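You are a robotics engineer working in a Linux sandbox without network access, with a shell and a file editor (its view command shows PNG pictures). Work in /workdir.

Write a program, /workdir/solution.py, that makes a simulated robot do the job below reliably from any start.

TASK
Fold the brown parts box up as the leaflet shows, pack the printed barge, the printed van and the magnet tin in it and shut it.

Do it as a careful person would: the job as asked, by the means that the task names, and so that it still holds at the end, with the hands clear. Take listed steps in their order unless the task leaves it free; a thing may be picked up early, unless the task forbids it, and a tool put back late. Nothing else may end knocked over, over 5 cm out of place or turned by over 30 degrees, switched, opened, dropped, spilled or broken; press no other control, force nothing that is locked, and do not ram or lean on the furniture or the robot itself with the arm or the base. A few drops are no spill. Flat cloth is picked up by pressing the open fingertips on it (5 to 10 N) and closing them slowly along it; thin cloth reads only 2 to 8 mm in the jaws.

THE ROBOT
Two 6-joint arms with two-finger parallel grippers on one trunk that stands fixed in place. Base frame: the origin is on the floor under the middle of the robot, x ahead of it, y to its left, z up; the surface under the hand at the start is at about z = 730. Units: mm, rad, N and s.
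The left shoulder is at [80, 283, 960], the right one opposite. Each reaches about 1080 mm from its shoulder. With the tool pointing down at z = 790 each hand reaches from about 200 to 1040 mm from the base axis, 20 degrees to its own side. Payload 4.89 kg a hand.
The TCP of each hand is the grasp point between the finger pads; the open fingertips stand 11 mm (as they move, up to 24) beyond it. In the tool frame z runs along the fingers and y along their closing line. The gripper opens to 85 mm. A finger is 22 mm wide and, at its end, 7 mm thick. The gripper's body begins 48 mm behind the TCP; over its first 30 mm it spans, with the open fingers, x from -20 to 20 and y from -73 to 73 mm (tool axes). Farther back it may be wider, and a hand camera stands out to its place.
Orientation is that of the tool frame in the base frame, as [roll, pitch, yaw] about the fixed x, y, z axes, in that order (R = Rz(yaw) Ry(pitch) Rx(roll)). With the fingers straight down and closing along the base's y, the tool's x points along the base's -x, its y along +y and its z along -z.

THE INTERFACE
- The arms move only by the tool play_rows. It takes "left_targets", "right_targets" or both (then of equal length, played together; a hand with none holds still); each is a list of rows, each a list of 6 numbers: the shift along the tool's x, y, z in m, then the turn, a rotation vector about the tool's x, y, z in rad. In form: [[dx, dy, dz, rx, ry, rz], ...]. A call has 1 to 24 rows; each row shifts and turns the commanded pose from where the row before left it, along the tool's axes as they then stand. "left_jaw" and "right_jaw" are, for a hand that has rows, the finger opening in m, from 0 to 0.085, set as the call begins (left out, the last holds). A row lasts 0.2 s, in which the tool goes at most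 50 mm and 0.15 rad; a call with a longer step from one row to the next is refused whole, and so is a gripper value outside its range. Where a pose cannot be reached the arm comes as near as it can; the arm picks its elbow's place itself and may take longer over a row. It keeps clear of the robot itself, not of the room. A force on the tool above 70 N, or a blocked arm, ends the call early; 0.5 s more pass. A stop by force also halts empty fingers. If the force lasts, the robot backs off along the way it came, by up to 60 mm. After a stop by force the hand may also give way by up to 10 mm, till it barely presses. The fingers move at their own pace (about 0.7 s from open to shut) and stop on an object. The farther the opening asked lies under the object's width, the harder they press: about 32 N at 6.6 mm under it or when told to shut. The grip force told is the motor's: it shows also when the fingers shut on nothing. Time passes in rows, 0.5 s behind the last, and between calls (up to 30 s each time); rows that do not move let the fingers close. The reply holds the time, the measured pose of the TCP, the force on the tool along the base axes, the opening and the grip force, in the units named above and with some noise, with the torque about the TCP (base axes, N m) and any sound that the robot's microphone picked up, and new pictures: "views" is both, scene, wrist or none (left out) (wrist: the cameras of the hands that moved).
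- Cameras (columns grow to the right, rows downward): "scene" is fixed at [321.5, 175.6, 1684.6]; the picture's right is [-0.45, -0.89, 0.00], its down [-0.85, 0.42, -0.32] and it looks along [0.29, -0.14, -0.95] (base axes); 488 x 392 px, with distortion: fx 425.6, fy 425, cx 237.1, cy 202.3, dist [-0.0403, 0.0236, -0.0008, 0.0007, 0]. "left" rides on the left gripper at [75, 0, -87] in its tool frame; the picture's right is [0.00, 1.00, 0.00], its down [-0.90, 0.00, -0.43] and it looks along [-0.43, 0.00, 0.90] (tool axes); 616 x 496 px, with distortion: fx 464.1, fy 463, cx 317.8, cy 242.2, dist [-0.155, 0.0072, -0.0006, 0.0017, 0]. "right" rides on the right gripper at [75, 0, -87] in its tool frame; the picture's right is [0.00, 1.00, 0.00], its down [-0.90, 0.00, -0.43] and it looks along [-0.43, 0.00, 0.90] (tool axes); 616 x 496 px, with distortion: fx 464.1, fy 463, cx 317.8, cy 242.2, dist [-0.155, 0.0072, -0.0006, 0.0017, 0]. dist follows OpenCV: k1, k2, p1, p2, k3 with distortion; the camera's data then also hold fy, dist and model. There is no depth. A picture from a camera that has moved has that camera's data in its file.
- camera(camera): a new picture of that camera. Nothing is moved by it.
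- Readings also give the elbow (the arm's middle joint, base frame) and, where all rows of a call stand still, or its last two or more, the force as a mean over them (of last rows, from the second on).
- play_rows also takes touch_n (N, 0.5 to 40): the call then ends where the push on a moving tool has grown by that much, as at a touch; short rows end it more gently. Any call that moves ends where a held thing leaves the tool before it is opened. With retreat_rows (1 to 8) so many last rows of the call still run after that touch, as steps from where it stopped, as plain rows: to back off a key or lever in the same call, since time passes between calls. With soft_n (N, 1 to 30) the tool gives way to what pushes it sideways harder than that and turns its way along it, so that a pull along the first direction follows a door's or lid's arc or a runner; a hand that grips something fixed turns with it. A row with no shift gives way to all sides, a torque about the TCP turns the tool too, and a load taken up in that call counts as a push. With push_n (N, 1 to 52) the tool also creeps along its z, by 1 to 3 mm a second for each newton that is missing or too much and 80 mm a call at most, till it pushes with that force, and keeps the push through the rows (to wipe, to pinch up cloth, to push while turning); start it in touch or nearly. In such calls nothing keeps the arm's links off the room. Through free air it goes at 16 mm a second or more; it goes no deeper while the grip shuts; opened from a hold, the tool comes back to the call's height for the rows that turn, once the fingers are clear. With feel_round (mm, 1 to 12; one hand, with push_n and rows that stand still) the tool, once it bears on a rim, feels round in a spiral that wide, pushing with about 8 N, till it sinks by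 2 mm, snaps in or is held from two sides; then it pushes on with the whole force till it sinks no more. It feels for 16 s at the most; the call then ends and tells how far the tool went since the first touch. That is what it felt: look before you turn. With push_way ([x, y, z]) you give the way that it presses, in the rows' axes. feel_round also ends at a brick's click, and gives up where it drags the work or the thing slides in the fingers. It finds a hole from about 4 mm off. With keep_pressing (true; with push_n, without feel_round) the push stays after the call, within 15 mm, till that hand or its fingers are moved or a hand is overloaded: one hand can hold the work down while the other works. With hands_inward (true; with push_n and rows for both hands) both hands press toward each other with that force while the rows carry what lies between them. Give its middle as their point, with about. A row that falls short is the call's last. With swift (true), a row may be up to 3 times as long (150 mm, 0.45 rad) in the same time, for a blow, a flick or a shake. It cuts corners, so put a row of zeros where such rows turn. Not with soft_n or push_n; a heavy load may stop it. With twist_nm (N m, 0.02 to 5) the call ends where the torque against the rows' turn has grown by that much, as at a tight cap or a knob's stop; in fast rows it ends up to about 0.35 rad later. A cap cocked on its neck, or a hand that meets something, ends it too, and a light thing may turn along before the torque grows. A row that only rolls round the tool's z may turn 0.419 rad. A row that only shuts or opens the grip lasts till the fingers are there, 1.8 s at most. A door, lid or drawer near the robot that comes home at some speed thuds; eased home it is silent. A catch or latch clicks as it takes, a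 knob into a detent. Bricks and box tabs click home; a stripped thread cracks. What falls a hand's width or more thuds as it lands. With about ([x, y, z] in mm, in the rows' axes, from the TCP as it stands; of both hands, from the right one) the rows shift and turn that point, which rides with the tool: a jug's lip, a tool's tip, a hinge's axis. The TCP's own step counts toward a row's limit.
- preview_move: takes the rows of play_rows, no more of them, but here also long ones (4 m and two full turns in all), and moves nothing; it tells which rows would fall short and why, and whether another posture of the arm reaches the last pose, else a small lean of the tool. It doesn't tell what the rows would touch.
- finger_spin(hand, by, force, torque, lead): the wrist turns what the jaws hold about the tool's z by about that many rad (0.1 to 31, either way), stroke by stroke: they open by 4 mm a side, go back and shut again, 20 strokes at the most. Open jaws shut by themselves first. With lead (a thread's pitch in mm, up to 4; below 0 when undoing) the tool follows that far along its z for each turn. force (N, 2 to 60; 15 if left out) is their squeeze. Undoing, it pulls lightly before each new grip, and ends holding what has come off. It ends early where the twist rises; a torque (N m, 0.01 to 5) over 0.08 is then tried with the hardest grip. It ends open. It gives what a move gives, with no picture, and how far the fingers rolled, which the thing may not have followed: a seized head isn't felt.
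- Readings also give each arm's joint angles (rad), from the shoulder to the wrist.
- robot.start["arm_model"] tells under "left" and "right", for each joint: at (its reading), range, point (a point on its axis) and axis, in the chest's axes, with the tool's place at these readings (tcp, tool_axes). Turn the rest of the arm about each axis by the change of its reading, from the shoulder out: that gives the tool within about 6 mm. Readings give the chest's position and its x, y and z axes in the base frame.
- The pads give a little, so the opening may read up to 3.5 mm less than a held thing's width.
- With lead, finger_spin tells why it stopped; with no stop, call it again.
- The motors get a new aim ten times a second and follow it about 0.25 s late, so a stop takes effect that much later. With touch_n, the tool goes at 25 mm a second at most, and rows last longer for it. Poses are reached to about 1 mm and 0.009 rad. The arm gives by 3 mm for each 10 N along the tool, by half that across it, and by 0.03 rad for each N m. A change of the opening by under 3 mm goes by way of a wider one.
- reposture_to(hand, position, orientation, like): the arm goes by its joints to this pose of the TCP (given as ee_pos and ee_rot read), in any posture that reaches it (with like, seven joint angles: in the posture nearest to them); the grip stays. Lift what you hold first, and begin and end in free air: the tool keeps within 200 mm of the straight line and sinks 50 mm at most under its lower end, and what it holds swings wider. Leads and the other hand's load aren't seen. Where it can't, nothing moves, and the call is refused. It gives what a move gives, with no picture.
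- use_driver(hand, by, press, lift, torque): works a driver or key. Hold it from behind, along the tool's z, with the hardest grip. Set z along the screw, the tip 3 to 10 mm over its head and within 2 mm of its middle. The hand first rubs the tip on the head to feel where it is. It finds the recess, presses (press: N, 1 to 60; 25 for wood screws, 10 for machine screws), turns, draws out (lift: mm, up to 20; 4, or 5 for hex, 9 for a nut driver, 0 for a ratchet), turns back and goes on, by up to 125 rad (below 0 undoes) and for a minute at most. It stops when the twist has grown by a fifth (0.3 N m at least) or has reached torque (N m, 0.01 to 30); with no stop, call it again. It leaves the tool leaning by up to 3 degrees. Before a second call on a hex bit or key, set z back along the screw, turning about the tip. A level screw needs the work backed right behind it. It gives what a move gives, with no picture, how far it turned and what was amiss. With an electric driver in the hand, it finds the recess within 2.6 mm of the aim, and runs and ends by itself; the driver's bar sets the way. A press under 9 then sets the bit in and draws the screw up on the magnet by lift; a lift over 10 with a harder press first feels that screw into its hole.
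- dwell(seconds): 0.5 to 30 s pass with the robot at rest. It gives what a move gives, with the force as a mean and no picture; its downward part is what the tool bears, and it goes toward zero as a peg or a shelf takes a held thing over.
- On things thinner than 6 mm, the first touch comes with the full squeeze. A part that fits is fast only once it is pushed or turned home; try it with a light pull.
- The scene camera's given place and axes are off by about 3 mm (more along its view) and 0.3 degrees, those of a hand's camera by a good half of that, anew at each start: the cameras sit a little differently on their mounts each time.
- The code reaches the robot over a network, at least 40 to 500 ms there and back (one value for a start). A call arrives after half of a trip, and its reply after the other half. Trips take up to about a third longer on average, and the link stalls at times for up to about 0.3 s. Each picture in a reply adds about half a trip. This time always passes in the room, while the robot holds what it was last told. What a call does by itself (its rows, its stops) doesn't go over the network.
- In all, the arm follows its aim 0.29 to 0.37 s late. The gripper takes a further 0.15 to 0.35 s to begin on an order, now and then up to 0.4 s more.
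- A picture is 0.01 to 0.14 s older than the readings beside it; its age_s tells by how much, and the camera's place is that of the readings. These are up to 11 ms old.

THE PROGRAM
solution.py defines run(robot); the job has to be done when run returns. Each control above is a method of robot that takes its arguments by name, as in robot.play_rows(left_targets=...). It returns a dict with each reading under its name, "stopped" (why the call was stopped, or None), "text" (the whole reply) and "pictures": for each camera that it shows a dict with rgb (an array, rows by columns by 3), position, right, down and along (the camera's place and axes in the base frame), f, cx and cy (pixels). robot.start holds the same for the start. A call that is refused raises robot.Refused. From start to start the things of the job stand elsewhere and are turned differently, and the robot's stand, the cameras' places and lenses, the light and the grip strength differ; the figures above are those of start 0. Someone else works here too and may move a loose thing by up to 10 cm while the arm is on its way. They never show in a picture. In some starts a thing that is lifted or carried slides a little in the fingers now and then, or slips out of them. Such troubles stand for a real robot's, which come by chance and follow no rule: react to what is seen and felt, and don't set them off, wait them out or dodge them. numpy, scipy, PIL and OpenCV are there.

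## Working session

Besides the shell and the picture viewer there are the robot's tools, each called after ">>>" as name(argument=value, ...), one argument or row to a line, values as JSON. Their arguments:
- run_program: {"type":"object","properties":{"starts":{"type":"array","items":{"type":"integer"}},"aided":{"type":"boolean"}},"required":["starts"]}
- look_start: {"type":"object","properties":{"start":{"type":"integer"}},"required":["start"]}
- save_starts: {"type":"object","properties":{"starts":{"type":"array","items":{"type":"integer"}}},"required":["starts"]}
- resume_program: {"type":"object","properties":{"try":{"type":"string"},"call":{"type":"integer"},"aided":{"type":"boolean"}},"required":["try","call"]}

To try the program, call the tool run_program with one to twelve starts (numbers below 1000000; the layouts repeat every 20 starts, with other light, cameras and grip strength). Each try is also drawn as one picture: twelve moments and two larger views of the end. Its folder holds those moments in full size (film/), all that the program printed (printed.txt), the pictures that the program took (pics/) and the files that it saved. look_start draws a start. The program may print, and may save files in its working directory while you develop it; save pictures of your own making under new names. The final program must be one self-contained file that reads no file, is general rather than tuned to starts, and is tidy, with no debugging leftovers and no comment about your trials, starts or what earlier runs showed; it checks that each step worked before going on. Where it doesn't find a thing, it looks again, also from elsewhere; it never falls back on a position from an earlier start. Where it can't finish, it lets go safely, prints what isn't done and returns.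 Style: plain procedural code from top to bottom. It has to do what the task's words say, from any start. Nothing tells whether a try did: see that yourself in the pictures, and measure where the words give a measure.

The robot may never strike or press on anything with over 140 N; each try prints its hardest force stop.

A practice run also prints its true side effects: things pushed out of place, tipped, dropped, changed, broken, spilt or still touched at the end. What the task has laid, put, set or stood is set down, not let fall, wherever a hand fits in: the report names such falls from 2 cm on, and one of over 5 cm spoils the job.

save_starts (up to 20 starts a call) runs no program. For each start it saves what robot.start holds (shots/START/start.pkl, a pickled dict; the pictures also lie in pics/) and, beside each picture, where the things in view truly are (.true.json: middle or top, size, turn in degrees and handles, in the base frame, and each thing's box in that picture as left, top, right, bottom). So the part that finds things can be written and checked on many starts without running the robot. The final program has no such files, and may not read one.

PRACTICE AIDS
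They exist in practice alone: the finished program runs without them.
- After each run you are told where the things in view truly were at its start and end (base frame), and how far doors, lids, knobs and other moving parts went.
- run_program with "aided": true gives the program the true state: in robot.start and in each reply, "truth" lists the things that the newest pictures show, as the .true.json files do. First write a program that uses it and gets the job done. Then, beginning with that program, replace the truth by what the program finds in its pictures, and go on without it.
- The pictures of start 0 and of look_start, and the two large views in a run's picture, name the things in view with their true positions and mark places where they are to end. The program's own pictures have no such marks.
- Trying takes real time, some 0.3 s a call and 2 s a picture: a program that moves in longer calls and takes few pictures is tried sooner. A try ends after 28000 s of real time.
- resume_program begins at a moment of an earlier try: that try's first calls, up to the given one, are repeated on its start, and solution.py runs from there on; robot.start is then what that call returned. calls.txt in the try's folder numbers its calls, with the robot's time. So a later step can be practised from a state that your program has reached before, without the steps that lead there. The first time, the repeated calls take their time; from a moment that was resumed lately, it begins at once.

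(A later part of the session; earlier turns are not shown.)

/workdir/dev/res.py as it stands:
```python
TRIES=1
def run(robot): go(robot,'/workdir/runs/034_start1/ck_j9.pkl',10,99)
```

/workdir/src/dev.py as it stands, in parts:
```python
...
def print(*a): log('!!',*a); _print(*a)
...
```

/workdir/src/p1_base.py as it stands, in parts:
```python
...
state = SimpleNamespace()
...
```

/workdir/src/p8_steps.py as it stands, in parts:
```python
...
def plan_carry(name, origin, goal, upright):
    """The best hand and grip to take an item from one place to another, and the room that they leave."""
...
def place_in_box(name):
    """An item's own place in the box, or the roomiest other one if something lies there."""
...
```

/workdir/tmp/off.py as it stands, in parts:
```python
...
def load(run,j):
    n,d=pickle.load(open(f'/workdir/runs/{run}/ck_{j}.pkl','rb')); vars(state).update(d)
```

```bash
cd /workdir && cat src/p7*.py src/dev.py
```

```text
# -------------------------------------------------------------------------------------- motion

def apart(first, second):
    """The shift and the turn (a rotation vector in the first pose's axes) between two poses."""
    return second[:3, 3] - first[:3, 3], Rotation.from_matrix(first[:3, :3].T @ second[:3, :3]).as_rotvec()


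def split_rows(paths, stride):
    """Cut the hands' paths into rows of equal number, with the pose that each row ends at."""
    rows, reached = {hand: [] for hand in paths}, {hand: [state.aim[hand]] for hand in paths}
    for targets in zip(*paths.values()):
        gaps = {hand: apart(reached[hand][-1], target) for hand, target in zip(paths, targets)}
        count = 1 + int(max(max(np.linalg.norm(shift) / stride, np.linalg.norm(turn) / 0.13)
                            for shift, turn in gaps.values()) - 1e-6)
        for hand, (shift, turn) in gaps.items():
            for _ in range(count):
                position, axes = reached[hand][-1][:3, 3], reached[hand][-1][:3, :3]
                rows[hand].append(np.r_[axes.T @ shift / count / 1000, turn / count].tolist())
                axes = axes @ Rotation.from_rotvec(turn / count).as_matrix()
                reached[hand].append(pose(position + shift / count, axes))
    return rows, reached


def play(paths, stride=40, jaw=None, **options):
    """Move the hands through their poses, `stride` mm a row; true if an asked-for touch ended it."""
    rows, reached = split_rows(paths, stride)
    count = len(next(iter(rows.values())))
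    for first in range(0, count, 24):
        arguments = {hand + '_targets': rows[hand][first:first + 24] for hand in paths}
        if jaw is not None:
            arguments.update({hand + '_jaw': jaw / 1000 for hand in paths})
        try:
            state.reading = state.robot.play_rows(**arguments, **options)
        except state.robot.Refused as refusal:
            raise Trouble(str(refusal))
        stopped = state.reading['stopped']
        state.clicks += sum(line.count('click') for line in state.reading['text'].splitlines() if 'heard' in line)
        for hand in paths:
            state.aim[hand] = measured(hand) if stopped else reached[hand][min(first + 24, count)]
        if stopped and 'left the tool' in stopped:
            if state.load:
                raise Trouble(f'the {state.load} slipped out of the fingers')
            return play({hand: path[-1:] for hand, path in paths.items()}, stride, jaw, **options)
        if stopped and 'touch_n' not in options:
            raise Trouble(stopped)
        if stopped:
            return True
    return False


def move(hand, poses, stride=40, rest=0, **options):
    """Move one hand through poses and keep it at the last for `rest` rows."""
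    poses = list(np.reshape(poses, (-1, 4, 4)))
    return play({hand: poses + poses[-1:] * rest}, stride, **options)


def nudge(hand, offset, stride=40, **options):
    return move(hand, shifted(state.aim[hand], offset), stride, **options)


def glide(hand, poses, stride=40, **options):
    """A move that ends in free air, where the arm's small offset and the force's zero are taken anew."""
    move(hand, poses, stride, rest=3, **options)
    if np.linalg.norm(apart(state.aim[hand], measured(hand))[0]) > 20:
        raise Trouble(f'the {hand} arm fell short')
    state.aim[hand], state.zero[hand] = measured(hand), np.array(state.reading[hand + '_force'])


def wait(seconds):
    state.reading = state.robot.dwell(seconds=seconds)


def force(hand, direction):
    """The force on a hand along a direction of the box frame."""
    return (state.reading[hand + '_force'] - state.zero[hand]) @ placed(np.eye(4))[:3, :3] @ direction


def opening(hand):
    return state.reading[hand + '_opening']


def placed(poses):
    """Poses of the box frame in the base frame."""
    return table_frame(state.box) @ poses


def blend(hand, start, end):
    """Poses from one to the other, with the wrist spinning the way that keeps it inside its range."""
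    spins = arm_joints(hand, np.array([start, end])).spin
    tilt = np.degrees(np.linalg.norm(end[:3, 2] - start[:3, 2]))
    count = 2 + int(max(np.linalg.norm(end[:3, 3] - start[:3, 3]) / 35, (abs(spins[1] - spins[0]) + tilt) / 6))
    poses = np.linspace(start, end, count)
    along = poses[:, :3, 2] = unit(poses[:, :3, 2])
    link = arm_joints(hand, poses).link
    cos, sin = heading(np.linspace(*spins, count))[:, :, None]
    poses[:, :3, 0] = -link * cos - np.cross(along, link) * sin
    poses[:, :3, 1] = np.cross(along, poses[:, :3, 0])
    return poses[1:]


def things(without=None):
    """Point clouds of all that a hand must keep clear of."""
    points = [item_points(name, place) for name, place in state.items.items() if name != without]
    if state.box is not None:
        points.append(carried(table_frame(state.box), box_points(state.folds)))
    return [state.scenery] + ([cKDTree(np.concatenate(points))] if points else [])


def routes(hand, start, end):
    """Waypoints worth trying between two poses, the plainest first."""
    def above(point, height):
        return raised(point, max(0, state.table + height - point[2, 3]))

    yield [start, end]
    if state.load:
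        for angle in (-90, -45, -135, 0, 180):
            via = pose(level(state.box[:2] + 170 * heading(state.box[2] + angle), start[2, 3]), end[:3, :3])
            if on_map(state.room, via[:3, 3]) > 10:
                yield [start, via, end]
    for height in (130, 220, 310):
        yield [start, above(start, height), above(end, height), end]
    yield [start, backed(start, 60), backed(end, 80), end]
    for height, (x, y) in product((220, 310), ((0, 130), (-130, 130), (-130, 0), (-130, 260), (0, 260), (130, 130))):
        aside = (x, y * HANDS[hand], 0)
        first, last = above(start, height), above(end, height)
        yield [start, first, shifted(first, aside), shifted(last, aside), last, end]
        yield [start, shifted(first, aside), shifted(last, aside), backed(end, 80), end]


def travel(hand, target, jaw=None):
    """Take a hand to a pose through free air."""
    start, obstacles, other = state.aim[hand], things(state.load), spheres_now(OTHER[hand])
    width = np.clip(max(opening(hand), jaw or 0), 0, 85)
    options = []
    for route in routes(hand, start, target):
        legs = [blend(hand, a, b) for a, b in zip(route, route[1:]) if not np.allclose(a, b)]
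        path = np.concatenate([start[None], *legs, target[None]])
        room = clearance(hand, path, width, obstacles, other)
        steps = np.arange(len(path))
        wanted = np.minimum(np.minimum(room[0] + steps, room[-1] + steps[::-1]) - 2, 25 if state.load else 12)
        options.append(((room - wanted).min(), path[1:]))
        if options[-1][0] >= 0:
            break
    margin, path = max(options, key=lambda option: option[0])
    if margin < -12:
        raise Trouble(f'the {hand} hand has no free way')
    glide(hand, path, jaw=jaw)


def park(hand):
    """Take a hand out of the way, to its own side."""
    for x, y in ((310, 480), (230, 660), (110, 780)):
        spot = np.array([x, y * HANDS[hand]])
        if state.box is None or np.linalg.norm(spot - state.box[:2]) > 430:
            break
    target = pose(level(spot, state.table + 320), tool_axes((60, 420 * HANDS[hand]) - spot))
    if np.linalg.norm(apart(state.aim[hand], target)[0]) > 20:
        travel(hand, target)


def withdraw(hand, height=70):
    """Lift a hand straight off the work."""
    glide(hand, raised(state.aim[hand], height), 15)


def pin(hand, hold, push=25):
    """Press the box down with shut fingers, from a pose just over it, and keep pressing."""
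    travel(hand, raised(backed(hold, 50), 15), jaw=0)
    if move(hand, hold, 10, touch_n=5):
        raise Trouble('the box is not where it was seen')
    state.pinning = hand
    move(hand, state.aim[hand], rest=2, push_n=push, push_way=(-hold[2, :3]).tolist(), keep_pressing=True)
    if not 2 < hold[2, 3] - measured(hand)[2, 3] < 22:
        raise Trouble('the box is not where it was seen')


def unpin():
    hand, state.pinning = state.pinning, None
    if hand:
        state.aim[hand][:3, 3] = measured(hand)[:3, 3]
        glide(hand, raised(state.aim[hand], 22))


# ------------------------------------------------------------------------------------- looking

def take_picture(name):
    picture = dict(state.robot.camera(camera=name)['pictures'][name], name=name)
    picture['position'] = picture['position'] + state.mounts[name] @ [picture['right'], picture['down']]
    picture['arms'] = [(centre, radius + 4) for centres, radii, _ in map(spheres_now, HANDS)
                       for centre, radius in zip(centres[0], radii)]
    return picture


def look_from(hand, poses, jaw=0):
    """Take a hand's picture from the first of these poses that it can take."""
    room = clearance(hand, np.array(poses), jaw, things(), spheres_now(OTHER[hand]))
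    if room.max() < 0:
        raise Trouble(f'the {hand} hand cannot look there')
    travel(hand, poses[np.argmax(np.minimum(room, 10))], jaw)
    return take_picture(hand)


def overhead(hand, spot, height):
    """Poses with the camera looking straight down on a spot or short of it, the handiest first."""
    found = []
    for short in (0, 70, 140):
        above = level(spot[:2] + short * unit((60, 420 * HANDS[hand]) - spot[:2]), state.table + height)
        poses = np.array([pose(above - axes @ (75, 0, -87), axes)
                          for axes in (tool_axes(heading(angle), -25) for angle in range(0, 360, 30))])
        found += list(poses[np.argsort(abs(arm_joints(hand, poses).spin))])
    return found


def look_down(hand, spot, height):
    park(OTHER[hand])
    return look_from(hand, overhead(hand, np.array(spot, float), height), 85)


def nearer_hand(spot):
    return 'left' if spot[1] > 0 else 'right'


def box_point(point):
    return carried(table_frame(state.box), level(point))


def see_box(picture, loose=()):
    """Find the box in a picture, near where it was or else anywhere; true if it was found."""
    sure, fair = (0.55, 0.45) if picture['name'] == 'scene' else (0.8, 0.6)
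    fits = [] if state.box is None else [fit_box(picture, state.box, state.folds, loose)]
    if not fits or fits[0].agreement < sure:
        middle, half = (MAP_MIDDLE, 550) if state.box is None else (state.box, 200)
        fits += [fit_box(picture, place, state.folds, loose) for place in search_box(picture, middle, half)]
    best = max(fits, key=lambda fit: fit.agreement)
    if best.agreement < fair:
        return False
    state.box, state.folds, state.colours[picture['name']] = best.place, best.folds, best.colour
    return True


def inspect(loose=(), focus=(0, 40)):
    """Look at the box from above, with the other hand out of the way, and return the picture."""
    hand = nearer_hand(state.box)
    for hand, height in ((hand, 380), (OTHER[hand], 460)):
        picture = look_down(hand, box_point(focus), height)
        if see_box(picture, loose):
            note_items(picture, list(state.items), state.box, 330, 0.6)
            return picture
    raise Trouble('the box is not to be seen')


def lid_is_down():
    """Look at the box aslant, from where a lid that stood ajar would show against the bare table."""
    hand = nearer_hand(state.box)
    park(OTHER[hand])
    views = []
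    for angle in sorted((0, 180, 30, 150, 60, 120, 90),
                        key=lambda angle: -min(on_map(state.room, box_point((0, -50) - 150 * heading(angle))), 45)):
        axes = tool_axes(heading(angle), 20)
        views.append(pose(level(230 * heading(angle), 260) - axes @ (75, 0, -87), axes))
    picture = look_from(hand, placed(np.array(views)), 85)
    if not see_box(picture):
        return False
    view = top_view(picture, state.box, 270, 1.0)
    shut, ajar = (silhouette(view, state.box, {**state.folds, 'lid': angle}) for angle in (90, 80))
    return card_evidence(view, state.colours[hand])[ajar & ~grown(shut, 4)].mean() < 0


def camera_plane(picture):
    return np.array([picture['right'], picture['down']])[:, :2]


def set_camera_right(picture, shift):
    """Correct a camera's place so that what it showed moves by this shift."""
    state.mounts[picture['name']] = state.mounts[picture['name']] + camera_plane(picture) @ shift
    picture['position'] = picture['position'] + level(shift)


def calibrate():
    """Set the hands' cameras right by views of the blank from opposite sides; return the views."""
    hand = nearer_hand(state.box)
    for _ in range(3):
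        pictures, places = [look_down(hand, box_point((0, 49)), 460)], []
        across = state.aim[hand][:3, 0]
        poses = overhead(hand, box_point((0, 49)), 460)
        pictures.append(look_from(hand, sorted(poses, key=lambda view: round(view[:3, 0] @ across)), 85))
        pictures.append(look_down(OTHER[hand], box_point((0, 49)), 460))
        for picture in pictures:
            if see_box(picture):
                places.append(state.box[:2])
        if len(places) == 3 and np.ptp(places, axis=0).max() < 14:
            first, second = camera_plane(pictures[0]).T, camera_plane(pictures[1]).T
            true_place = places[0] + first @ np.linalg.lstsq(first - second, places[1] - places[0], None)[0]
            set_camera_right(pictures[1], true_place - places[1])
            set_camera_right(pictures[2], true_place - places[2])
            state.box[:2] = true_place
            return pictures[1:]
    raise Trouble('the views of the box do not agree')


def survey():
    """Find the blank, set the cameras right by it, and map the table."""
    for hand in HANDS:
        glide(hand, raised(state.aim[hand], max(0, state.table + 320 - state.aim[hand][2, 3])), jaw=0)
        park(hand)
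    spots = [(550, 0), (500, -300), (500, 300), (350, -150), (700, -150)]
    found = see_box(take_picture('scene'))
    while spots and not found:
        spot = spots.pop(0)
        found = see_box(look_down(nearer_hand(spot), spot, 520))
    if not found:
        raise Trouble('the box is not to be seen')
    pictures = calibrate()
    for hand in HANDS:
        park(hand)
    scene = take_picture('scene')
    place = state.box
    if see_box(scene) and np.linalg.norm(place[:2] - state.box[:2]) < 25:
        set_camera_right(scene, place[:2] - state.box[:2])
        state.box = place
    for picture in pictures + [scene]:
        add_to_map(picture)
    finish_map()
    return scene


def note_items(picture, names, middle, half, scale, least=0.62):
    """Note those of these items that the picture shows, and return their names."""
    found = find_items(picture, names, middle, half, scale, least)
    state.items.update(found)
    return set(found)


def locate_items(names, scene=None):
    """Find these items on the table: with the scene camera, or else with the hands' cameras."""
    if scene is None:
        for hand in HANDS:
            park(hand)
        scene = take_picture('scene')
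    missing = set(names) - note_items(scene, names, state.box, 620, 0.5)
    spots = [state.box[:2] + 270 * heading(angle) for angle in range(0, 360, 45)] + [state.box[:2]]
    spots.sort(key=lambda spot: -on_map(state.room, spot))
    for spot in [state.items[name][:2] for name in missing if name in state.items] + spots:
        if missing and on_map(distance_from(state.support), spot) < 40 * CELL:
            picture = look_down(nearer_hand(spot), spot, 460)
            add_to_map(picture)
            finish_map()
            missing -= note_items(picture, missing, spot, 400, 0.7, 0.5)
    if missing:
        raise Trouble(f'the {" and the ".join(missing)} cannot be found')
    for name in names:
        spot = np.int32((state.items[name][:2] - MAP_MIDDLE + MAP_HALF) * CELL)
        state.bare |= cv2.circle(np.zeros(state.bare.shape, np.uint8), spot, int(45 * CELL), 1, -1) > 0
    finish_map()


# ---- dev wrapper
import pickle as _pk, time as _t, traceback as _tb, os as _os
np.set_printoptions(suppress=True,precision=1,linewidth=200)
_L=open('log.txt','w')
def log(*a): _L.write(' '.join(map(str,a))+'\n'); _L.flush()
_T={}; _N=[0]
class _R:
    def __init__(s,r): s.r=r; s.start=r.start; s.Refused=r.Refused
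    def __getattr__(s,n):
        def f(**k):
            import sys
            fr=sys._getframe(1); names=[]
            while fr and len(names)<7:
                if fr.f_code.co_name not in('play','move','nudge','run','persevere','go','<module>','<lambda>'): names.append(fr.f_code.co_name)
                if fr.f_code.co_name=='run': break
                fr=fr.f_back
            r=getattr(s.r,n)(**k); _N[0]+=1
            t=r.get('truth')
            if t:
                t=t.get('things',t) if isinstance(t,dict) else t
                _T.clear(); _T.update({x['name'].replace('brown parts box ',''):x for x in t})
            if n=='camera':
                log(_N[0],'CAM',k['camera'],'<'.join(names[1:4]),' '.join(f"{''.join(w[0] for w in m.split())}={x['now']:.0f}" for m,x in sorted(_T.items()) if abs(x.get('now',0))>1))
            else:
                hs=[h for h in HANDS if h+'_targets' in k] or list(HANDS)
                B=table_frame(state.box) if state.box is not None else np.eye(4)
                heard=[l for l in r['text'].split('\n') if l.startswith('heard') or 'short' in l]
                log(_N[0],'%.0fs'%r['clock'],'<'.join(names[:3]),*['%s %s F%s op%.1f'%(h[0],carried(np.linalg.inv(B),r[h+'_ee_pos']),np.array(r[h+'_force'])@B[:3,:3],r[h+'_opening']) for h in hs],(r['stopped'] or '')[:110],*heard)
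            return r
        return f
def _wrap(name,after):
    f=globals()[name]
    def g(*a,**k):
        t=_t.time(); r=f(*a,**k); after(r,a,_t.time()-t); return r
    globals()[name]=g
def _box():
    b=_T.get('brown parts box')
    return ' err %s %.1f'%(state.box[:2]-b['centre'][:2],wrapped(state.box[2]-b['yaw'])) if b and state.box is not None else ''
_wrap('fit_box',lambda r,a,t:log('   fit %.2f'%r.agreement,r.place,{''.join(w[0] for w in n.split()):round(r.folds[n]) for n in (a[3] if len(a)>3 else ())},'%.1fs'%t))
_wrap('see_box',lambda r,a,t:log('   SEE',a[0]['name'],r,_box()))
_wrap('calibrate',lambda r,a,t:log('   CAL',state.mounts,_box()))
_wrap('best_place',lambda r,a,t:log('   PLACE',r,r-state.box,'%.0fs'%t))
_IN={'van':'printed van','tin':'magnet tin','barge':'printed barge'}
_wrap('find_items',lambda r,a,t:log('   ITEMS',list(a[1]),*['%s %s'%(n,(p[:2]-_T[_IN[n]]['centre'][:2],round(wrapped(p[2]-_T[_IN[n]]['yaw'],180))) if _IN[n] in _T else p) for n,p in r.items()]))
_wrap('lid_is_down',lambda r,a,t:log('   LID',r))
def checkpoint(tag):
    d={k:v for k,v in vars(state).items() if k not in('robot','reading')}
    _pk.dump((_N[0],d),open('ck_%s.pkl'%tag,'wb')); log('== CHECKPOINT',tag,'call',_N[0])
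def restore(robot,path):
    n,d=_pk.load(open(path,'rb')); vars(state).update(d); state.robot=robot; state.reading=robot.start; _N[0]=n
PEEK=True
def peek(c,force=False):
    if PEEK or force: state.robot.camera(camera=c)

_print=print
def print(*a): log('!!',*a); _print(*a)
def go(robot,ck=None,first=0,last=99):
    robot=_R(robot)
    if ck: restore(robot,ck)
    else: start(robot)
    try:
        for i,job in enumerate(jobs()):
            if first<=i<=last:
                persevere(*job[1:]); checkpoint('j%d'%i)
        if last==99:
            for h in HANDS: park(h)
            peek('scene',True)
    except Exception:
        log(_tb.format_exc()); _print(_tb.format_exc()[-300:])
```

```bash
cd /workdir && cat src/p8*.py src/p9*.py
```

```text
# ------------------------------------------------------------------------- handling the items

def grips(name, upright):
    """Ways to hold an item, in its own frame: the pose, the width in the jaws, and how awkward it is.

    For packing only the upright grip will do; leaning ones reach farther.
    """
    (length, width, _), _, _, lengthwise = ITEMS[name]
    leans = [(0, 0)] if upright else list(product((0, 12, -12, 24, -24, 34, -34), (0, 12, -12)))
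    for turn in (0, 90, 180, 270):
        across, other_way = (length, not lengthwise) if turn % 180 else (width, lengthwise)
        for lean, roll in leans if across < 60 and not (upright and other_way) else ():
            axes = tool_axes(heading(turn), lean) @ Rotation.from_euler('x', roll, degrees=True).as_matrix()
            height = 3 + 11 * abs(axes[2, 0]) + (across / 2 + 11) * abs(axes[2, 1])
            tip = UP * 10 + axes[:, 2] * (height - 10) / axes[2, 2]
            yield pose(tip - axes[:, 2] * tip_depth(across), axes), across, other_way + abs(lean) / 8 + abs(roll) / 2


def in_box(place):
    return bool(np.all(abs(carried(np.linalg.inv(table_frame(state.box)), level(place))[:2]) < (80, 58)))


def item_frame(place):
    return raised(table_frame(place), CARD * in_box(place))


def standing_things(without):
    """What a hand that grips or sets down an item must miss: all but the box's low parts."""
    card = box_points(state.folds)
    points = [carried(table_frame(state.box), card[card[:, 2] > 30])]
    points += [item_points(name, place) for name, place in state.items.items() if name != without]
    return [state.scenery, cKDTree(np.concatenate(points))]


def plan_carry(name, origin, goal, upright):
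    """The best hand and grip to take an item from one place to another, and the room that they leave."""
    obstacles, options = standing_things(name), []
    for hand, (grip, width, awkward), turn in product(HANDS, grips(name, upright), (0, 180)):
        poses = np.array([item_frame(origin) @ grip, item_frame(goal + (0, 0, turn)) @ grip])
        room = min(clearance(hand, [end, backed(end, rise)], width + spare, obstacles).min()
                   for end, rise, spare in zip(poses, (110, 70), (8 if in_box(origin) else 20, 8)))
        spin = abs(arm_joints(hand, poses).spin).sum()
        options.append((min(room, 5) - awkward - spin / 100 + HANDS[hand] * origin[1] / 300,
                        SimpleNamespace(room=room, hand=hand, grip=grip, width=width, goal=goal + (0, 0, turn))))
    return max(options, key=lambda option: option[0])[1]


def pick(name, goal):
    """Look at an item closely and grip it; return the plan for carrying it to its goal."""
    for _ in range(4):
        expected = state.items[name]
        carry = plan_carry(name, expected, goal, in_box(goal))
        if carry.room < -12:
            raise Trouble(f'the {name} cannot be gripped where it lies')
        hand, width = carry.hand, carry.width
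        park(OTHER[hand])
        travel(hand, backed(item_frame(expected) @ carry.grip, 110), jaw=85)
        if not note_items(take_picture(hand), [name], expected, 170, 1.0, 0.5):
            raise Trouble(f'the {name} is not where it was seen')
        place = state.items[name]
        place[2] = expected[2] + wrapped(place[2] - expected[2], 180)
        if near(place, expected, 15, 20):
            break
    grip = item_frame(place) @ carry.grip
    glide(hand, backed(grip, 60), 20, jaw=width + (12 if in_box(place) else 22))
    if move(hand, grip, 5, touch_n=5):
        nudge(hand, UP)
        if state.aim[hand][2, 3] > grip[2, 3] + 7:
            withdraw(hand)
            raise Trouble(f'the fingers landed on something beside the {name}')
    move(hand, state.aim[hand], rest=5, jaw=0)
    if not 0.55 * width < opening(hand) < width + 5:
        move(hand, state.aim[hand], rest=4, jaw=min(85, width + 22))
        withdraw(hand)
        raise Trouble(f'the fingers missed the {name}')
    state.load, state.carrier = name, hand
    state.packed.discard(name)
    glide(hand, raised(backed(state.aim[hand], 30), 36), 10)
    return carry


def set_down(name, carry, goal):
    """Carry the held item over to a place and lower it till it touches; let go if it is down."""
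    hand, target = carry.hand, item_frame(goal) @ carry.grip
    travel(hand, raised(target, 64))
    if opening(hand) < 0.55 * carry.width:
        raise Trouble(f'the {name} slipped out of the fingers')
    move(hand, raised(target, -4), 4, touch_n=2.5)
    if state.aim[hand][2, 3] > target[2, 3] + 12:
        glide(hand, raised(target, 64), 10)
        return False
    state.load, state.items[name] = None, goal
    move(hand, state.aim[hand], rest=4, jaw=opening(hand) + 9)
    glide(hand, raised(state.aim[hand], 80), 10)
    return True


def shift_item(name, goal):
    """Move an item to a place; where something is in the way there, put it back."""
    carry = pick(name, goal)
    if not set_down(name, carry, carry.goal):
        set_down(name, carry, state.items[name])
        raise Trouble(f'the {name} met something on its way down')


def free_spot(name, zone):
    """The nearest roomy and handy place for an item outside the zone that the box needs."""
    here = state.items[name]
    spots = here[:2] + np.mgrid[-600:601:15, -600:601:15].reshape(2, -1).T
    others = cKDTree([place[:2] for other, place in state.items.items() if other != name])
    card = cKDTree(carried(table_frame(state.box), box_points(state.folds))[:, :2])
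    room = np.min([zone.query(spots)[0] - 25, card.query(spots)[0] - 25, others.query(spots)[0] - 45,
                   on_map(state.room, spots)], axis=0) - ITEMS[name][0][0] / 2
    cost = np.linalg.norm(spots - here[:2], axis=1) + 8 * np.maximum(30 - room, 0)
    for index in sorted(np.flatnonzero(room > 0), key=cost.__getitem__):
        place = np.array([*spots[index], here[2]])
        if plan_carry(name, place, place, True).room > 4:
            return place
    raise Trouble(f'there is no room to put the {name} aside')


def slide_box(place):
    """Slide the box over the table under light pressure."""
    holds = slide_holds(place)
    for hand in HANDS:
        park(hand)
    for hand, hold in holds.items():
        travel(hand, raised(placed(hold), 70), jaw=0)
    for hand, hold in holds.items():
        touched = move(hand, raised(placed(hold), -10), 4, touch_n=2)
        if not touched or state.aim[hand][2, 3] > placed(hold)[2, 3] + 8:
            raise Trouble('the box is not where it was seen')
    frames = np.array([table_frame(between) for between in slide_path(place)])
    pressed = {hand: raised(np.linalg.inv(frames[0]) @ state.aim[hand], -2.5) for hand in holds}
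    play({hand: frames @ pressed[hand] for hand in holds}, 8)
    state.box = place
    play({hand: [raised(state.aim[hand], 70)] for hand in holds}, 12)
    inspect()


def near(place, other, distance, angle):
    return np.linalg.norm(place[:2] - other[:2]) < distance and abs(wrapped(place[2] - other[2])) < angle


def make_room(names):
    """Move items aside and slide the box, as far as these steps need it."""
    for _ in range(8):
        settled = names[0] in state.plan and near(state.box, state.plan[names[0]], 7, 3)
        place = state.box if settled else best_place(names)
        state.plan = dict.fromkeys(names, state.plan[names[0]] if settled else place)
        zone = keep_out(names, place)
        hindering = [name for name, spot in state.items.items() if not in_box(spot) and in_the_way(zone, name, spot)]
        for name in hindering:
            shift_item(name, free_spot(name, zone))
        if np.any(place != state.box):
            slide_box(place)
        elif hindering:
            inspect()
        else:
            return
    raise Trouble('the box does not stay where it is put')


# ------------------------------------------------------------------------------------- folding

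def begin(name, focus):
    """Pin the box for a step, and let the working hand see exactly where it lies."""
    roles, expected = cast(name, state.box), state.box
    if roles.room < -6:
        raise Trouble('there is no room to work')
    park(roles.worker)
    pin(roles.holder, placed(roles.hold))
    out = bearing(STEPS[name].out)
    views = [pose(level(focus + further * heading(out), 230), tool_axes(heading(out + turn)))
             for further in (0, 35, 70) for turn in (0, 30, -30)]
    if not see_box(look_from(roles.worker, placed(np.array(views)))):
        raise Trouble('the box is not to be seen')
    if not near(state.box, expected, 12, 6):
        raise Trouble('the box is not where it was seen')
    return roles


def end(roles):
    withdraw(roles.worker, 70)
    unpin()
    glide(roles.holder, backed(state.aim[roles.holder], 70), 15)


def push_and_lift(hand, edge, out, length, top, push):
    """From the table, press a panel's edge toward its crease and swing it up by friction."""
    outward = placed(np.eye(4))[:3, :3] @ level(out)
    felt = 0
    for _ in range(4):
        move(hand, edge, 2, rest=3)
        felt = force(hand, level(out))
        if felt > push - 2:
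            break
        edge = shifted(edge, -outward * min(3, (push - felt) / 2.5))
    else:
        return False
    radius = length + 1 - felt / 2.5
    path = []
    for angle in (2, 4, 7, *range(10, top + 1, 5)):
        reach, rise = radius * heading(angle) - (0.5 + np.radians(angle)) * heading(angle + 90)
        path.append(shifted(edge, outward * (reach - radius) + UP * (rise + 1)))
    move(hand, path, rest=2)
    return True


def touch_table(hand):
    """Lower shut fingers to the table, and return the height of their TCP there."""
    if move(hand, raised(state.aim[hand], state.table + 20 - state.aim[hand][2, 3]), 1, touch_n=2):
        return state.aim[hand][2, 3]
    raise Trouble('the fingers found no table')


def lift_edge(hand, crease, out, length, top=60, push=12):
    """Raise a flat panel by its edge, so that it stays standing off the table."""
    beside = placed(fingers(crease, out, (length + 6, 7)))
    travel(hand, raised(beside, 60), jaw=0)
    for attempt in range(3):
        glide(hand, beside, 15)
        edge = placed(fingers(crease, out, (length - 2, 0)))
        edge[2, 3] = touch_table(hand) - 1 - 0.4 * attempt
        nudge(hand, UP * (edge[2, 3] - state.aim[hand][2, 3]))
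        lifted = push_and_lift(hand, edge, out, length, top, push + 2 * attempt)
        lifted = lifted and force(hand, level(out) * heading(top)[0] + UP * heading(top)[1]) > 1.5
        nudge(hand, placed(np.eye(4))[:3, :3] @ level(out) * (length / 2 + 14), 10)
        if lifted:
            return
    raise Trouble('the edge would not come up')


def fold_over(hand, path, seconds):
    """Fold a panel well past square and hold it there, so that it springs back to about square."""
    path = placed(path)
    glide(hand, raised(path[0], 20))
    move(hand, path, 6, rest=3)
    wait(seconds)
    move(hand, path[:5:-1], 10)
    withdraw(hand)


def fold_side(side):
    """Fold a side up and both its ears in; that pushes the side back, so set it upright again."""
    label = 'right' if side > 0 else 'left'
    name, ears = f'{label} side', [f'{label} front ear', f'{label} back ear']
    crease, out = (81.5 * side, 0), (side, 0)
    roles = begin(name, (90 * side, 40))
    hand = roles.worker
    if state.folds.get(name, 0) < 15:
        lift_edge(hand, crease, out, WALL)
    if state.folds.get(name, 0) < 70:
        fold_over(hand, sweep_path(crease, out, WALL, 160), 8)
    state.folds[name] = 87; peek(hand)
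    for ear, way in zip(ears, (-1, 1)):
        path = placed(ear_path(side, way))
        glide(hand, raised(path[0], 55))
        move(hand, path, 15, rest=3)
        move(hand, path[:14:-1], 15)
        withdraw(hand, 55)
        state.folds[ear] = 90
    peek(hand)
    path = placed(sweep_path(crease, out, WALL, 100)[5:])
    travel(hand, raised(path[0], 10))
    move(hand, path, 5, touch_n=6); peek(hand)
    move(hand, path[3], 10)
    end(roles)
    inspect([name, *ears])
    if state.folds[name] < 70 or min(state.folds[ear] for ear in ears) < 45:
        raise Trouble(f'the {name} did not stay up with its ears in')


def pinch_tab(hand, way):
    """Pinch the inner wall against the front wall, till its tabs are heard to click into their slots."""
    travel(hand, raised(placed(astride_tab(way)), 70), jaw=32)
    if move(hand, placed(astride_tab(way)), 5, touch_n=8):
        raise Trouble('the jaws do not go over the front wall')
    for _ in range(3):
        for width in (14, 0, 22) if state.clicks < 2 else ():
            move(hand, state.aim[hand], rest=5, jaw=width)


def fold_front():
    """Fold the front wall up and its inner wall over; then press on its top and pinch the tabs home."""
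    roles = begin('front', (0, -100))
    hand, way = roles.worker, roles.way
    creased = state.folds.get('front wall', 0) > 40
    if state.folds.get('front wall', 0) + state.folds.get('inner wall', 0) < 15:
        lift_edge(hand, (TAB * way, -110), FRONT, 49, top=70, push=9)
    path = placed(inner_wall_path(way, creased))
    travel(hand, raised(path[0], 20))
    state.folds.update({'front wall': 48, 'wall top': 25, 'inner wall': 60})
    state.clicks = 0
    move(hand, path[:-7], 7); peek(hand)
    move(hand, path[-7:-4], 4); peek(hand)
    move(hand, path[-4:], 4); peek(hand)
    move(hand, placed(np.array([at_tab((-9, 7), way, -3), at_tab((-9, -6), way, -3)])), 3, rest=3); peek(hand)
    state.folds.update({'front wall': 89, 'wall top': 85, 'inner wall': 95, 'right side': 89, 'left side': 89})
    unpin()
    withdraw(roles.holder, 60)
    pin(roles.holder, placed(wall_top_hold(roles.holder, way, table_frame(state.box))[0]), 30)
    wait(2); peek(hand)
    move(hand, placed(np.array([at_tab((-13, 6), way), at_tab((-22, 9), way)])), 3)
    withdraw(hand, 75)
    if state.clicks < 2:
        pinch_tab(hand, way)
    end(roles)
    inspect(['front wall', 'right side', 'left side'])
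    if state.folds['front wall'] < 80:
        state.folds.update({'wall top': 40, 'inner wall': 72})
        raise Trouble('the tabs did not lock')


def fold_wing(side):
    name = 'right wing' if side > 0 else 'left wing'
    crease, out = (77 * side, 176), (side, 0)
    roles = begin(name, (90 * side, 120))
    if state.folds.get(name, 0) < 15:
        lift_edge(roles.worker, crease, out, 37.5)
    fold_over(roles.worker, sweep_path(crease, out, 37.5, 170, depth=9), 2)
    state.folds[name] = 97
    end(roles)
    inspect([name], (0, 110))
    if state.folds[name] < 82:
        raise Trouble(f'the {name} did not stay up')


def lift_flap():
    """Start the flap's crease.  It has to stay springy, for it holds the shut lid by its pressure."""
    roles = begin('flap', (0, 190))
    lift_edge(roles.worker, (0, 219.6), BACK, 37.4, top=65)
    state.folds['flap'] = 28
    end(roles)
    inspect(['flap'], (0, 110))


def raise_back_wall():
    """Fold the flap up, lift the lid by its root, and fold the back wall up against the ears."""
    roles = begin('lid', (0, 150))
    hand = roles.worker
    if state.folds.get('back wall', 0) + state.folds.get('lid', 0) < 15:
        path = placed(sweep_path((0, 219.6), BACK, 37.4, 84, lean=0))
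        travel(hand, raised(path[0], 50))
        glide(hand, raised(path[0], 5), 10)
        move(hand, path, 5, rest=2); peek(hand)
        state.folds['flap'] = 50
        move(hand, placed(at_back((162, 8), 0)), 4, rest=2); peek(hand)
        edge = placed(at_back((158.6, 0), 0))
        edge[2, 3] = touch_table(hand) + 0.5
        if not push_and_lift(hand, edge, BACK, LID, 60, 8):
            raise Trouble('the lid would not come up')
        nudge(hand, placed(np.eye(4))[:3, :3] @ (0, 75, 0), 10)
        state.folds['lid'] = 28
    path = placed(RAISE_BACK_WALL)
    travel(hand, backed(path[0], 30)); peek(hand)
    state.folds.update({'back wall': 48, 'lid': 31})
    move(hand, path, 7, rest=2); peek(hand)
    wait(4)
    move(hand, placed(LEAVE_BACK_WALL), 10)
    glide(hand, backed(state.aim[hand], 70), 15); peek(hand)
    unpin()
    withdraw(roles.holder, 60)
    inspect(['back wall', 'lid'], (0, 0))
    if state.folds['back wall'] + state.folds['lid'] < 50:
        raise Trouble('the back wall did not stay up')


# ------------------------------------------------------------------------ packing and shutting

def clear_of_the_walls(name, place):
    """Whether an item lies in the box and leaves room for the wings and the flap to come down."""
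    points = carried(np.linalg.inv(table_frame(state.box)), item_points(name, place))
    return abs(points[:, 0]).max() < 74 and -48 < points[:, 1].min() and points[:, 1].max() < 60


def place_in_box(name):
    """An item's own place in the box, or the roomiest other one if something lies there."""
    _, middle, angle, _ = ITEMS[name]
    others = [item_points(other, place)[:, :2] for other, place in state.items.items() if other != name]
    others = cKDTree(np.concatenate(others))
    options = []
    for *middle, angle in [(*middle, angle), *product(range(-55, 56, 5), range(-30, 36, 5), (0, 90))]:
        place = np.array([*box_point(middle)[:2], state.box[2] + angle])
        gap = others.query(item_points(name, place)[:, :2])[0].min()
        if gap > 6 and clear_of_the_walls(name, place):
            if not options and middle == list(ITEMS[name][1]):
                return place
            options.append((min(gap, plan_carry(name, place, place, True).room + 14), place))
    if not options:
        raise Trouble(f'there is no room for the {name} in the box')
    return max(options, key=lambda option: option[0])[1]


def pack(name):
    """Put an item in its place in the box, and see that it lies there."""
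    if name not in state.packed or not clear_of_the_walls(name, state.items[name]):
        here = state.items[name]
        if not in_box(here) and plan_carry(name, here, here, True).room < 0:
            shift_item(name, free_spot(name, keep_out(['lid'], state.box)))
        shift_item(name, place_in_box(name))
        state.packed.add(name)
    picture = inspect(focus=(0, 0))
    if not note_items(picture, [name], state.box, 150, 1.0, 0.5) or not clear_of_the_walls(name, state.items[name]):
        raise Trouble(f'the {name} is not in its place')


def shut_lid():
    """Bring the lid over, tuck its flap in behind the front wall, and press it home."""
    roles = begin('lid', (0, 20))
    back, front = roles.worker, roles.holder
    path = placed(BRING_LID)
    travel(back, backed(path[0], 60))
    glide(back, path[0], 10)
    move(back, path, 5, rest=2); peek(back)
    state.folds.update({'back wall': 88, 'lid': 60})
    unpin()
    glide(front, backed(state.aim[front], 25), 10)
    glide(front, placed(TUCK_FLAP[0]), 10); peek(front)
    move(front, placed(TUCK_FLAP), 4, rest=2); peek(front)
    move(back, placed(LOWER_LID), 4, rest=2); peek(front)
    glide(front, placed(LEAVE_FLAP), 10); peek(front)
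    move(back, placed(PRESS_LID), 4, rest=2); peek(front)
    wait(3)
    state.folds.update({'back wall': 90, 'lid': 91, 'flap': 88})
    nudge(back, UP * 15, 4)
    withdraw(back)
    if not lid_is_down():
        raise Trouble('the lid did not stay shut')


# ------------------------------------------------------------------------------------- the job

def start(robot):
    state.robot, state.reading = robot, robot.start
    state.aim = {hand: measured(hand) for hand in HANDS}
    state.zero = {hand: np.zeros(3) for hand in HANDS}
    state.mounts = {name: np.zeros(2) for name in ('scene', *HANDS)}
    state.table, state.box, state.clicks = 730.0, None, 0
    state.folds, state.items, state.colours, state.plan = {}, {}, {}, {}
    state.packed = set()
    state.load = state.carrier = state.pinning = None
    state.scenery = cKDTree(np.zeros((1, 3)))
    size = int(2 * MAP_HALF * CELL)
    state.bare, state.covered, state.leaflets, state.mat = np.zeros((4, size, size), bool)


def let_go():
    """Set down what is held, and take both hands off the work."""
    load, state.load = state.load, None
    if load and opening(state.carrier) > 10:
        hand = state.carrier
        move(hand, raised(state.aim[hand], state.table + 22 - state.aim[hand][2, 3]), 4, touch_n=2.5)
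        move(hand, state.aim[hand], rest=4, jaw=min(85, opening(hand) + 12))
    for hand in sorted(HANDS, key=lambda hand: hand == state.pinning):
        if hand == state.pinning:
            unpin()
        if state.aim[hand][2, 3] < state.table + 170:
            glide(hand, backed(state.aim[hand], 90), 10)


def look_again(creases):
    """Find the box, the angles of these creases and the items afresh."""
    if state.items:
        for hand in HANDS:
            park(hand)
        scene = take_picture('scene')
        see_box(scene, creases)
        inspect(creases)
        locate_items(list(ITEMS), scene)


def persevere(steps, creases, action, *arguments):
    """Make room for these steps and do the action; after trouble, look again and try anew."""
    for tries_left in range(TRIES - 1, -1, -1):
        try:
            if tries_left < TRIES - 1:
                look_again(creases)
            if steps:
                make_room(steps)
            return action(*arguments)
        except Trouble as trouble:
            print(f'{action.__name__}: {trouble}')
            let_go()
            if not tries_left:
                raise


def find_everything():
    locate_items(list(ITEMS), survey())


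def jobs():
    """The job's parts in order: words, the steps to make room for, the creases at stake, the action."""
    tray, lid = ['right side', 'left side', 'front'], ['right wing', 'left wing', 'flap', 'lid']
    return [
        ('find the box and the items', [], [], find_everything),
        ('fold the right side and its ears', tray, ['right side', 'right front ear', 'right back ear'], fold_side, 1),
        ('fold the left side and its ears', tray[1:], ['left side', 'left front ear', 'left back ear'], fold_side, -1),
        ('fold and lock the front wall', tray[2:], ['front wall', 'inner wall'], fold_front),
        ('fold the right wing', lid, ['right wing'], fold_wing, 1),
        ('fold the left wing', lid[1:], ['left wing'], fold_wing, -1),
        ('crease the flap', lid[2:], ['flap'], lift_flap),
        ('raise the back wall', lid[3:], ['back wall', 'lid'], raise_back_wall),
        *[(f'pack the {name}', [], [], pack, name) for name in ITEMS],
        ('shut the lid', lid[3:], ['back wall', 'lid'], shut_lid),
    ]


def run(robot):
    start(robot)
    left = jobs()
    try:
        while left:
            persevere(*left[0][1:])
            left.pop(0)
        for hand in HANDS:
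            park(hand)
    except Trouble:
        print('Not done: ' + ', '.join(job[0] for job in left))
    else:
        print('The box is folded, packed and shut.')
```

```bash
cd /workdir && cat tmp/L.sh tmp/off.py dev/r.sh tmp/build.sh; ls runs | tail -15; for s in 14 7 3; do echo == $s; grep -n "CHECKPOINT\|!!" runs/038_start$s/log.txt; done
```

```text
# L.sh RUN [from] [to] [pattern-to-drop] : log of a run, CAM lines joined to the call before
R=$(ls -d /workdir/runs/$1 /workdir/runs/$1_* 2>/dev/null | tail -1)
awk -v a=${2:-0} -v b=${3:-99999} '$1 ~ /^[0-9]+$/ {n=$1} n>=a && n<=b' $R/log.txt | sed -E 's/ +/ /g; s/stopped in row ([0-9]+).*force on the tool changed.*/TOUCH/; s/stopped in row [0-9]+ .*left the tool.*/LEFT/; s/ op0\.[0-9]//; s/(CAM [a-z]+) [a-z_]*[<_][a-z_<]*/\1/' | sed -E "s/${DROP:-XXX}//g" | grep -v -E "${4:-glide<(travel|withdraw|unpin|survey)}" | awk '{ if ($2=="CAM") {$1="";$2="";$3=""; printf " |%s", $0} else printf "\n%s", $0 } END{print ""}' | sed -E 's/ +/ /g; s/ [0-9]+s / /; s/<[a-z_]+<[a-z_]+ / /' | cut -c1-190
import sys,glob,pickle,json,time,numpy as np,cv2
np.set_printoptions(suppress=True,precision=1,linewidth=200)
exec(''.join(open(f).read() for f in sorted(glob.glob('/workdir/src/p[0-9]*.py'))))
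def start(k):
    s=pickle.load(open(f'/workdir/shots/{k}/start.pkl','rb'))
    state.reading=s; state.table=730.; state.box=None; state.folds={}
    pic=dict(s['pictures']['scene'])
    pic['arms']=[(c,r+4) for h in HANDS for C,R,_ in [spheres_now(h)] for c,r in zip(C[0],R)]
    t=json.load(open(f'/workdir/shots/{k}/pics/000_scene.true.json')); t=t['things'] if isinstance(t,dict) else t
    return pic,{x['name']:x for x in t}
def show(view):
    g=view.light-(view.tint[...,0]-view.tint[...,1])/3
    im=np.clip(np.exp(np.dstack([g-view.tint[...,1],g,g+view.tint[...,0]]))-4,0,255).astype(np.uint8)
    im[~view.seen]//=3
    return im
def mont(ims,cols,f='/workdir/tmp/a.png'):
    while len(ims)%cols: ims.append(ims[0]*0)
    cv2.imwrite(f,np.vstack([np.hstack(ims[i:i+cols]) for i in range(0,len(ims),cols)]))
def setup(k):
    pic,T=start(k); pic['name']='scene'
    b=max([fit_box(pic,p,{}) for p in search_box(pic,(550,0),550)],key=lambda x:x.agreement)
    tr=T['brown parts box']; off=np.array(tr['centre'][:2])-b.place[:2]
    pic['position']=np.array(pic['position'])+level(off); state.box=b.place+level(off); state.colours={'scene':b.colour}
    for n in ('bare','covered','leaflets','mat'): setattr(state,n,np.zeros((640,640),bool))
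    add_to_map(pic); finish_map()
    return pic,T
NAMES={'van':'printed van','tin':'magnet tin','barge':'printed barge'}

from PIL import Image
def loadpic(run,name,jaw=0):
    j=json.load(open(f'/workdir/runs/{run}/pics/{name}.json')); j['rgb']=np.array(Image.open(f'/workdir/runs/{run}/pics/{name}.png').convert('RGB'))
    j['name']=cam=name.split('_')[1]; j['position']=np.array(j['position'],float); j['arms']=[]
    if cam!='scene':
        M=np.array([[0,1,0],[-0.9,0,-0.43],[-0.43,0,0.9]]); A=np.array([j['right'],j['down'],j['along']])
        U,_,V=np.linalg.svd(A.T@M); Rm=U@V
        P=pose(j['position']-Rm@(75,0,-87),Rm); C,R,_=arm_spheres(cam,P[None],jaw); j['arms']=[(c,r+4) for c,r in zip(C[0],R)]
    return j
def load(run,j):
    n,d=pickle.load(open(f'/workdir/runs/{run}/ck_{j}.pkl','rb')); vars(state).update(d)
# r.sh RUN JOB [last] : build a resume script that goes on after job JOB of RUN
R=$(ls -d /workdir/runs/$1 /workdir/runs/$1_* 2>/dev/null | tail -1)
echo "TRIES=${T:-2}
def run(robot): go(robot,'$R/ck_j$2.pkl',$(($2+1)),${3:-99})" > /workdir/dev/res.py
sh /workdir/tmp/build.sh dev/res.py; grep "CHECKPOINT j$2 " $R/log.txt
cd /workdir; cat src/p[0-9]*.py src/dev.py $1 > solution.py; python3 -m py_compile solution.py && python3 -m pyflakes solution.py 2>/dev/null | head
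036_start2
036_start20
036_start3
036_start4
037_start3
038_start14
038_start15
038_start16
038_start18
038_start19
038_start20
038_start3
038_start4
038_start7
038_start9
== 14
33:== CHECKPOINT j0 call 19
94:== CHECKPOINT j1 call 69
141:== CHECKPOINT j2 call 110
192:== CHECKPOINT j3 call 155
278:== CHECKPOINT j4 call 218
310:== CHECKPOINT j5 call 244
339:== CHECKPOINT j6 call 265
380:== CHECKPOINT j7 call 298
392:!! pack: the van cannot be gripped where it lies
408:!! pack: the van cannot be gripped where it lies
423:!! pack: the van cannot be gripped where it lies
== 7
32:== CHECKPOINT j0 call 18
114:== CHECKPOINT j1 call 85
163:== CHECKPOINT j2 call 128
221:== CHECKPOINT j3 call 178
282:== CHECKPOINT j4 call 219
320:== CHECKPOINT j5 call 246
350:== CHECKPOINT j6 call 268
394:== CHECKPOINT j7 call 302
395:!! pack: the van cannot be gripped where it lies
408:!! pack: the van cannot be gripped where it lies
421:!! pack: the van cannot be gripped where it lies
== 3
30:== CHECKPOINT j0 call 16
123:== CHECKPOINT j1 call 90
189:== CHECKPOINT j2 call 146
241:== CHECKPOINT j3 call 192
310:== CHECKPOINT j4 call 246
343:== CHECKPOINT j5 call 273
373:== CHECKPOINT j6 call 295
417:== CHECKPOINT j7 call 329
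441:== CHECKPOINT j8 call 345
463:!! pack: the barge is not in its place
520:!! pack: the barge cannot be found
567:!! pack: the barge cannot be found
```

```bash
cd /workdir && sed -n '372,425p' runs/038_start14/log.txt | cut -c1-200; cat > tmp/t1.py <<'E'
exec(open('/workdir/tmp/off.py').read())
for run in ('038_start14','038_start7'):
    load(run,'j7'); print(run,state.box,{k:round(v) for k,v in state.folds.items()},state.items)
    here=state.items['van']; print('here',plan_carry('van',here,here,True).room)
    g=place_in_box('van'); print('goal',g, plan_carry('van',g,g,True).room, plan_carry('van',here,g,True).room)
E
python3 tmp/t1.py
```

```text
294 848s glide<withdraw<raise_back_wall r [ -0.7 -68.3 145. ] F[ 0.2 -0.2 -0.6] op0.2 
295 853s glide<travel<park l [-528.1   64.2  289.8] F[ 0.1  0.4 -0.4] op0.0 
296 856s glide<travel<park l [-621.8   43.7  320.3] F[-0.   0.1 -0.1] op0.0 
297 860s glide<travel<look_from r [ -0.6  32.2 268.9] F[ 0.4 -0.   0.5] op85.1 
298 CAM right look_from<look_down<inspect bw=47 iw=96 lbe=88 llw=96 ls=91 l=26 lf=51 rbe=87 rlw=95 rs=91 wt=83
   fit 0.93 [572.6 -86.4 299.4] {'bw': 33, 'l': 31} 0.4s
   SEE right True  err [-0.4  2.6] -0.6
   ITEMS ['van', 'barge', 'tin']
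== CHECKPOINT j7 call 298
299 870s glide<travel<pick r [265.8 302.2 126.1] F[ 0.5 -0.3  0.2] op85.1 
300 CAM right pick<shift_item<pack bw=47 lbe=88 llw=96 l=26 lf=51 rbe=87 rlw=95 rs=91
   ITEMS ['van'] van (array([ 0.8, -0.6]), 5)
301 873s glide<pick<shift_item r [260.6 322.8  82.4] F[-0.2  0.   0.2] op70.2 
302 876s pick<shift_item<pack r [250.1 345.5  27.7] F[-0.4  0.9  0.7] op70.2 
303 879s pick<shift_item<pack r [250.2 345.4  28. ] F[-0.6  0.4  2.3] op48.6 
304 881s glide<pick<shift_item r [255.5 334.   91.1] F[ 0.3 -0.1  0. ] op48.6 
305 884s glide<travel<set_down r [233.2 252.3  91.6] F[ 0.6 -0.6  0.2] op48.6 
306 888s set_down<shift_item<pack r [233.4 251.6  28.2] F[0.8 0.  1.3] op48.6 stopped in row 18 (right hand): the force on the tool changed by as much as was asked; the commanded pose now 
307 890s set_down<shift_item<pack r [233.4 251.6  28.2] F[-0.1  0.4  0.9] op58.0 
308 893s glide<set_down<shift_item r [232.8 250.7 107.9] F[-0.1  1.  -0.6] op58.0 
!! pack: the van cannot be gripped where it lies
309 896s glide<let_go r [246.7 217.2 190.7] F[ 0.3 -0.4 -0.5] op58.0 
310 901s glide<travel<park r [ 215.4 -422.4  317.7] F[-0.2  0.1  0.3] op58.0 
311 CAM scene look_again 
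   fit 0.38 [560.8 -93.1 299.9] {} 0.1s
   fit 0.70 [647.8 -45.1 121. ] {} 0.1s
   fit 0.36 [564.5 -89.8 299.5] {} 0.1s
   SEE scene True  err [74.8 43.9] -178.9
312 907s glide<travel<look_from r [ -1.2   8.7 268.8] F[ 0.1 -0.2  0.3] op85.2 
313 CAM right look_from<look_down<inspect bw=47 iw=96 lbe=88 llw=96 ls=91 l=26 lf=51 rbe=87 rlw=95 rs=91 wt=83
   fit 0.39 [675.8 -37.  119. ] {} 0.5s
   fit 0.81 [572.4 -86.8 299.1] {} 0.2s
   fit 0.39 [675.4 -36.5 119.5] {} 0.2s
   SEE right True  err [-0.6  2.2] -0.9
   ITEMS ['van', 'barge', 'tin']
   ITEMS ['van', 'barge', 'tin'] van (array([0.4, 1.2]), 2) barge (array([-0.6,  1.2]), 2) tin (array([1.4, 1.2]), 2)
!! pack: the van cannot be gripped where it lies
314 921s glide<travel<park r [ 214.2 -420.8  318.6] F[-0.2 -0.4 -0.3] op85.2 
315 CAM scene look_again 
   fit 0.35 [567.  -90.4 301. ] {} 0.1s
   fit 0.71 [647.7 -44.9 121. ] {} 0.1s
   fit 0.44 [569.1 -87.5 299.3] {} 0.1s
   SEE scene True  err [74.7 44.1] -178.9
316 927s glide<travel<look_from r [ -2.1  10.3 269.1] F[-1.   0.   0.2] op85.2 
317 CAM right look_from<look_down<inspect bw=47 iw=96 lbe=88 llw=96 ls=91 l=26 lf=51 rbe=87 rlw=95 rs=91 wt=83
   fit 0.38 [674.1 -34.7 120.5] {} 0.3s
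   fit 0.81 [571.9 -86.7 299.7] {} 0.3s
   fit 0.39 [675.  -36.2 119.9] {} 0.4s
   SEE right True  err [-1.1  2.3] -0.3
   ITEMS ['van', 'barge', 'tin']
   ITEMS ['van', 'barge', 'tin'] van (array([1.9, 1.3]), 5) barge (array([-1.1,  1.3]), -1) tin (array([0.9, 1.3]), 2)
!! pack: the van cannot be gripped where it lies
Traceback (most recent call last):
  File "solution.py", line 1697, in go
038_start14 [572.6 -86.4 299.4] {'right side': 89, 'right front ear': 105, 'right back ear': 75, 'left side': 95, 'left front ear': 105, 'left back ear': 60, 'front wall': 90, 'wall top': 85, 'inner wall': 95, 'right wing': 97, 'left wing': 112, 'flap': 50, 'lid': 31, 'back wall': 33} {'van': array([1000.8, -129.6,  141. ]), 'barge': array([631.9, 169.8,  51. ]), 'tin': array([ 833.5, -237.8,  177. ])}
here -88.09941756804233
goal [ 571.9 -117.8  299.4] -12.050585112204608 -88.09941756804233
038_start7 [522.8 -39.5 292.9] {'right side': 88, 'right front ear': 105, 'right back ear': 90, 'left side': 128, 'left front ear': 60, 'left back ear': 105, 'front wall': 89, 'wall top': 85, 'inner wall': 95, 'right wing': 98, 'left wing': 112, 'flap': 50, 'lid': 31, 'back wall': 44} {'van': array([ 768.5, -180.3,  153. ]), 'barge': array([586. , 225.7, 153. ]), 'tin': array([ 434.5, -236.2,  105. ])}
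here 45.42138666676327
goal [518.6 -70.6 292.9] -12.447497401967603 -12.447497401967603
```

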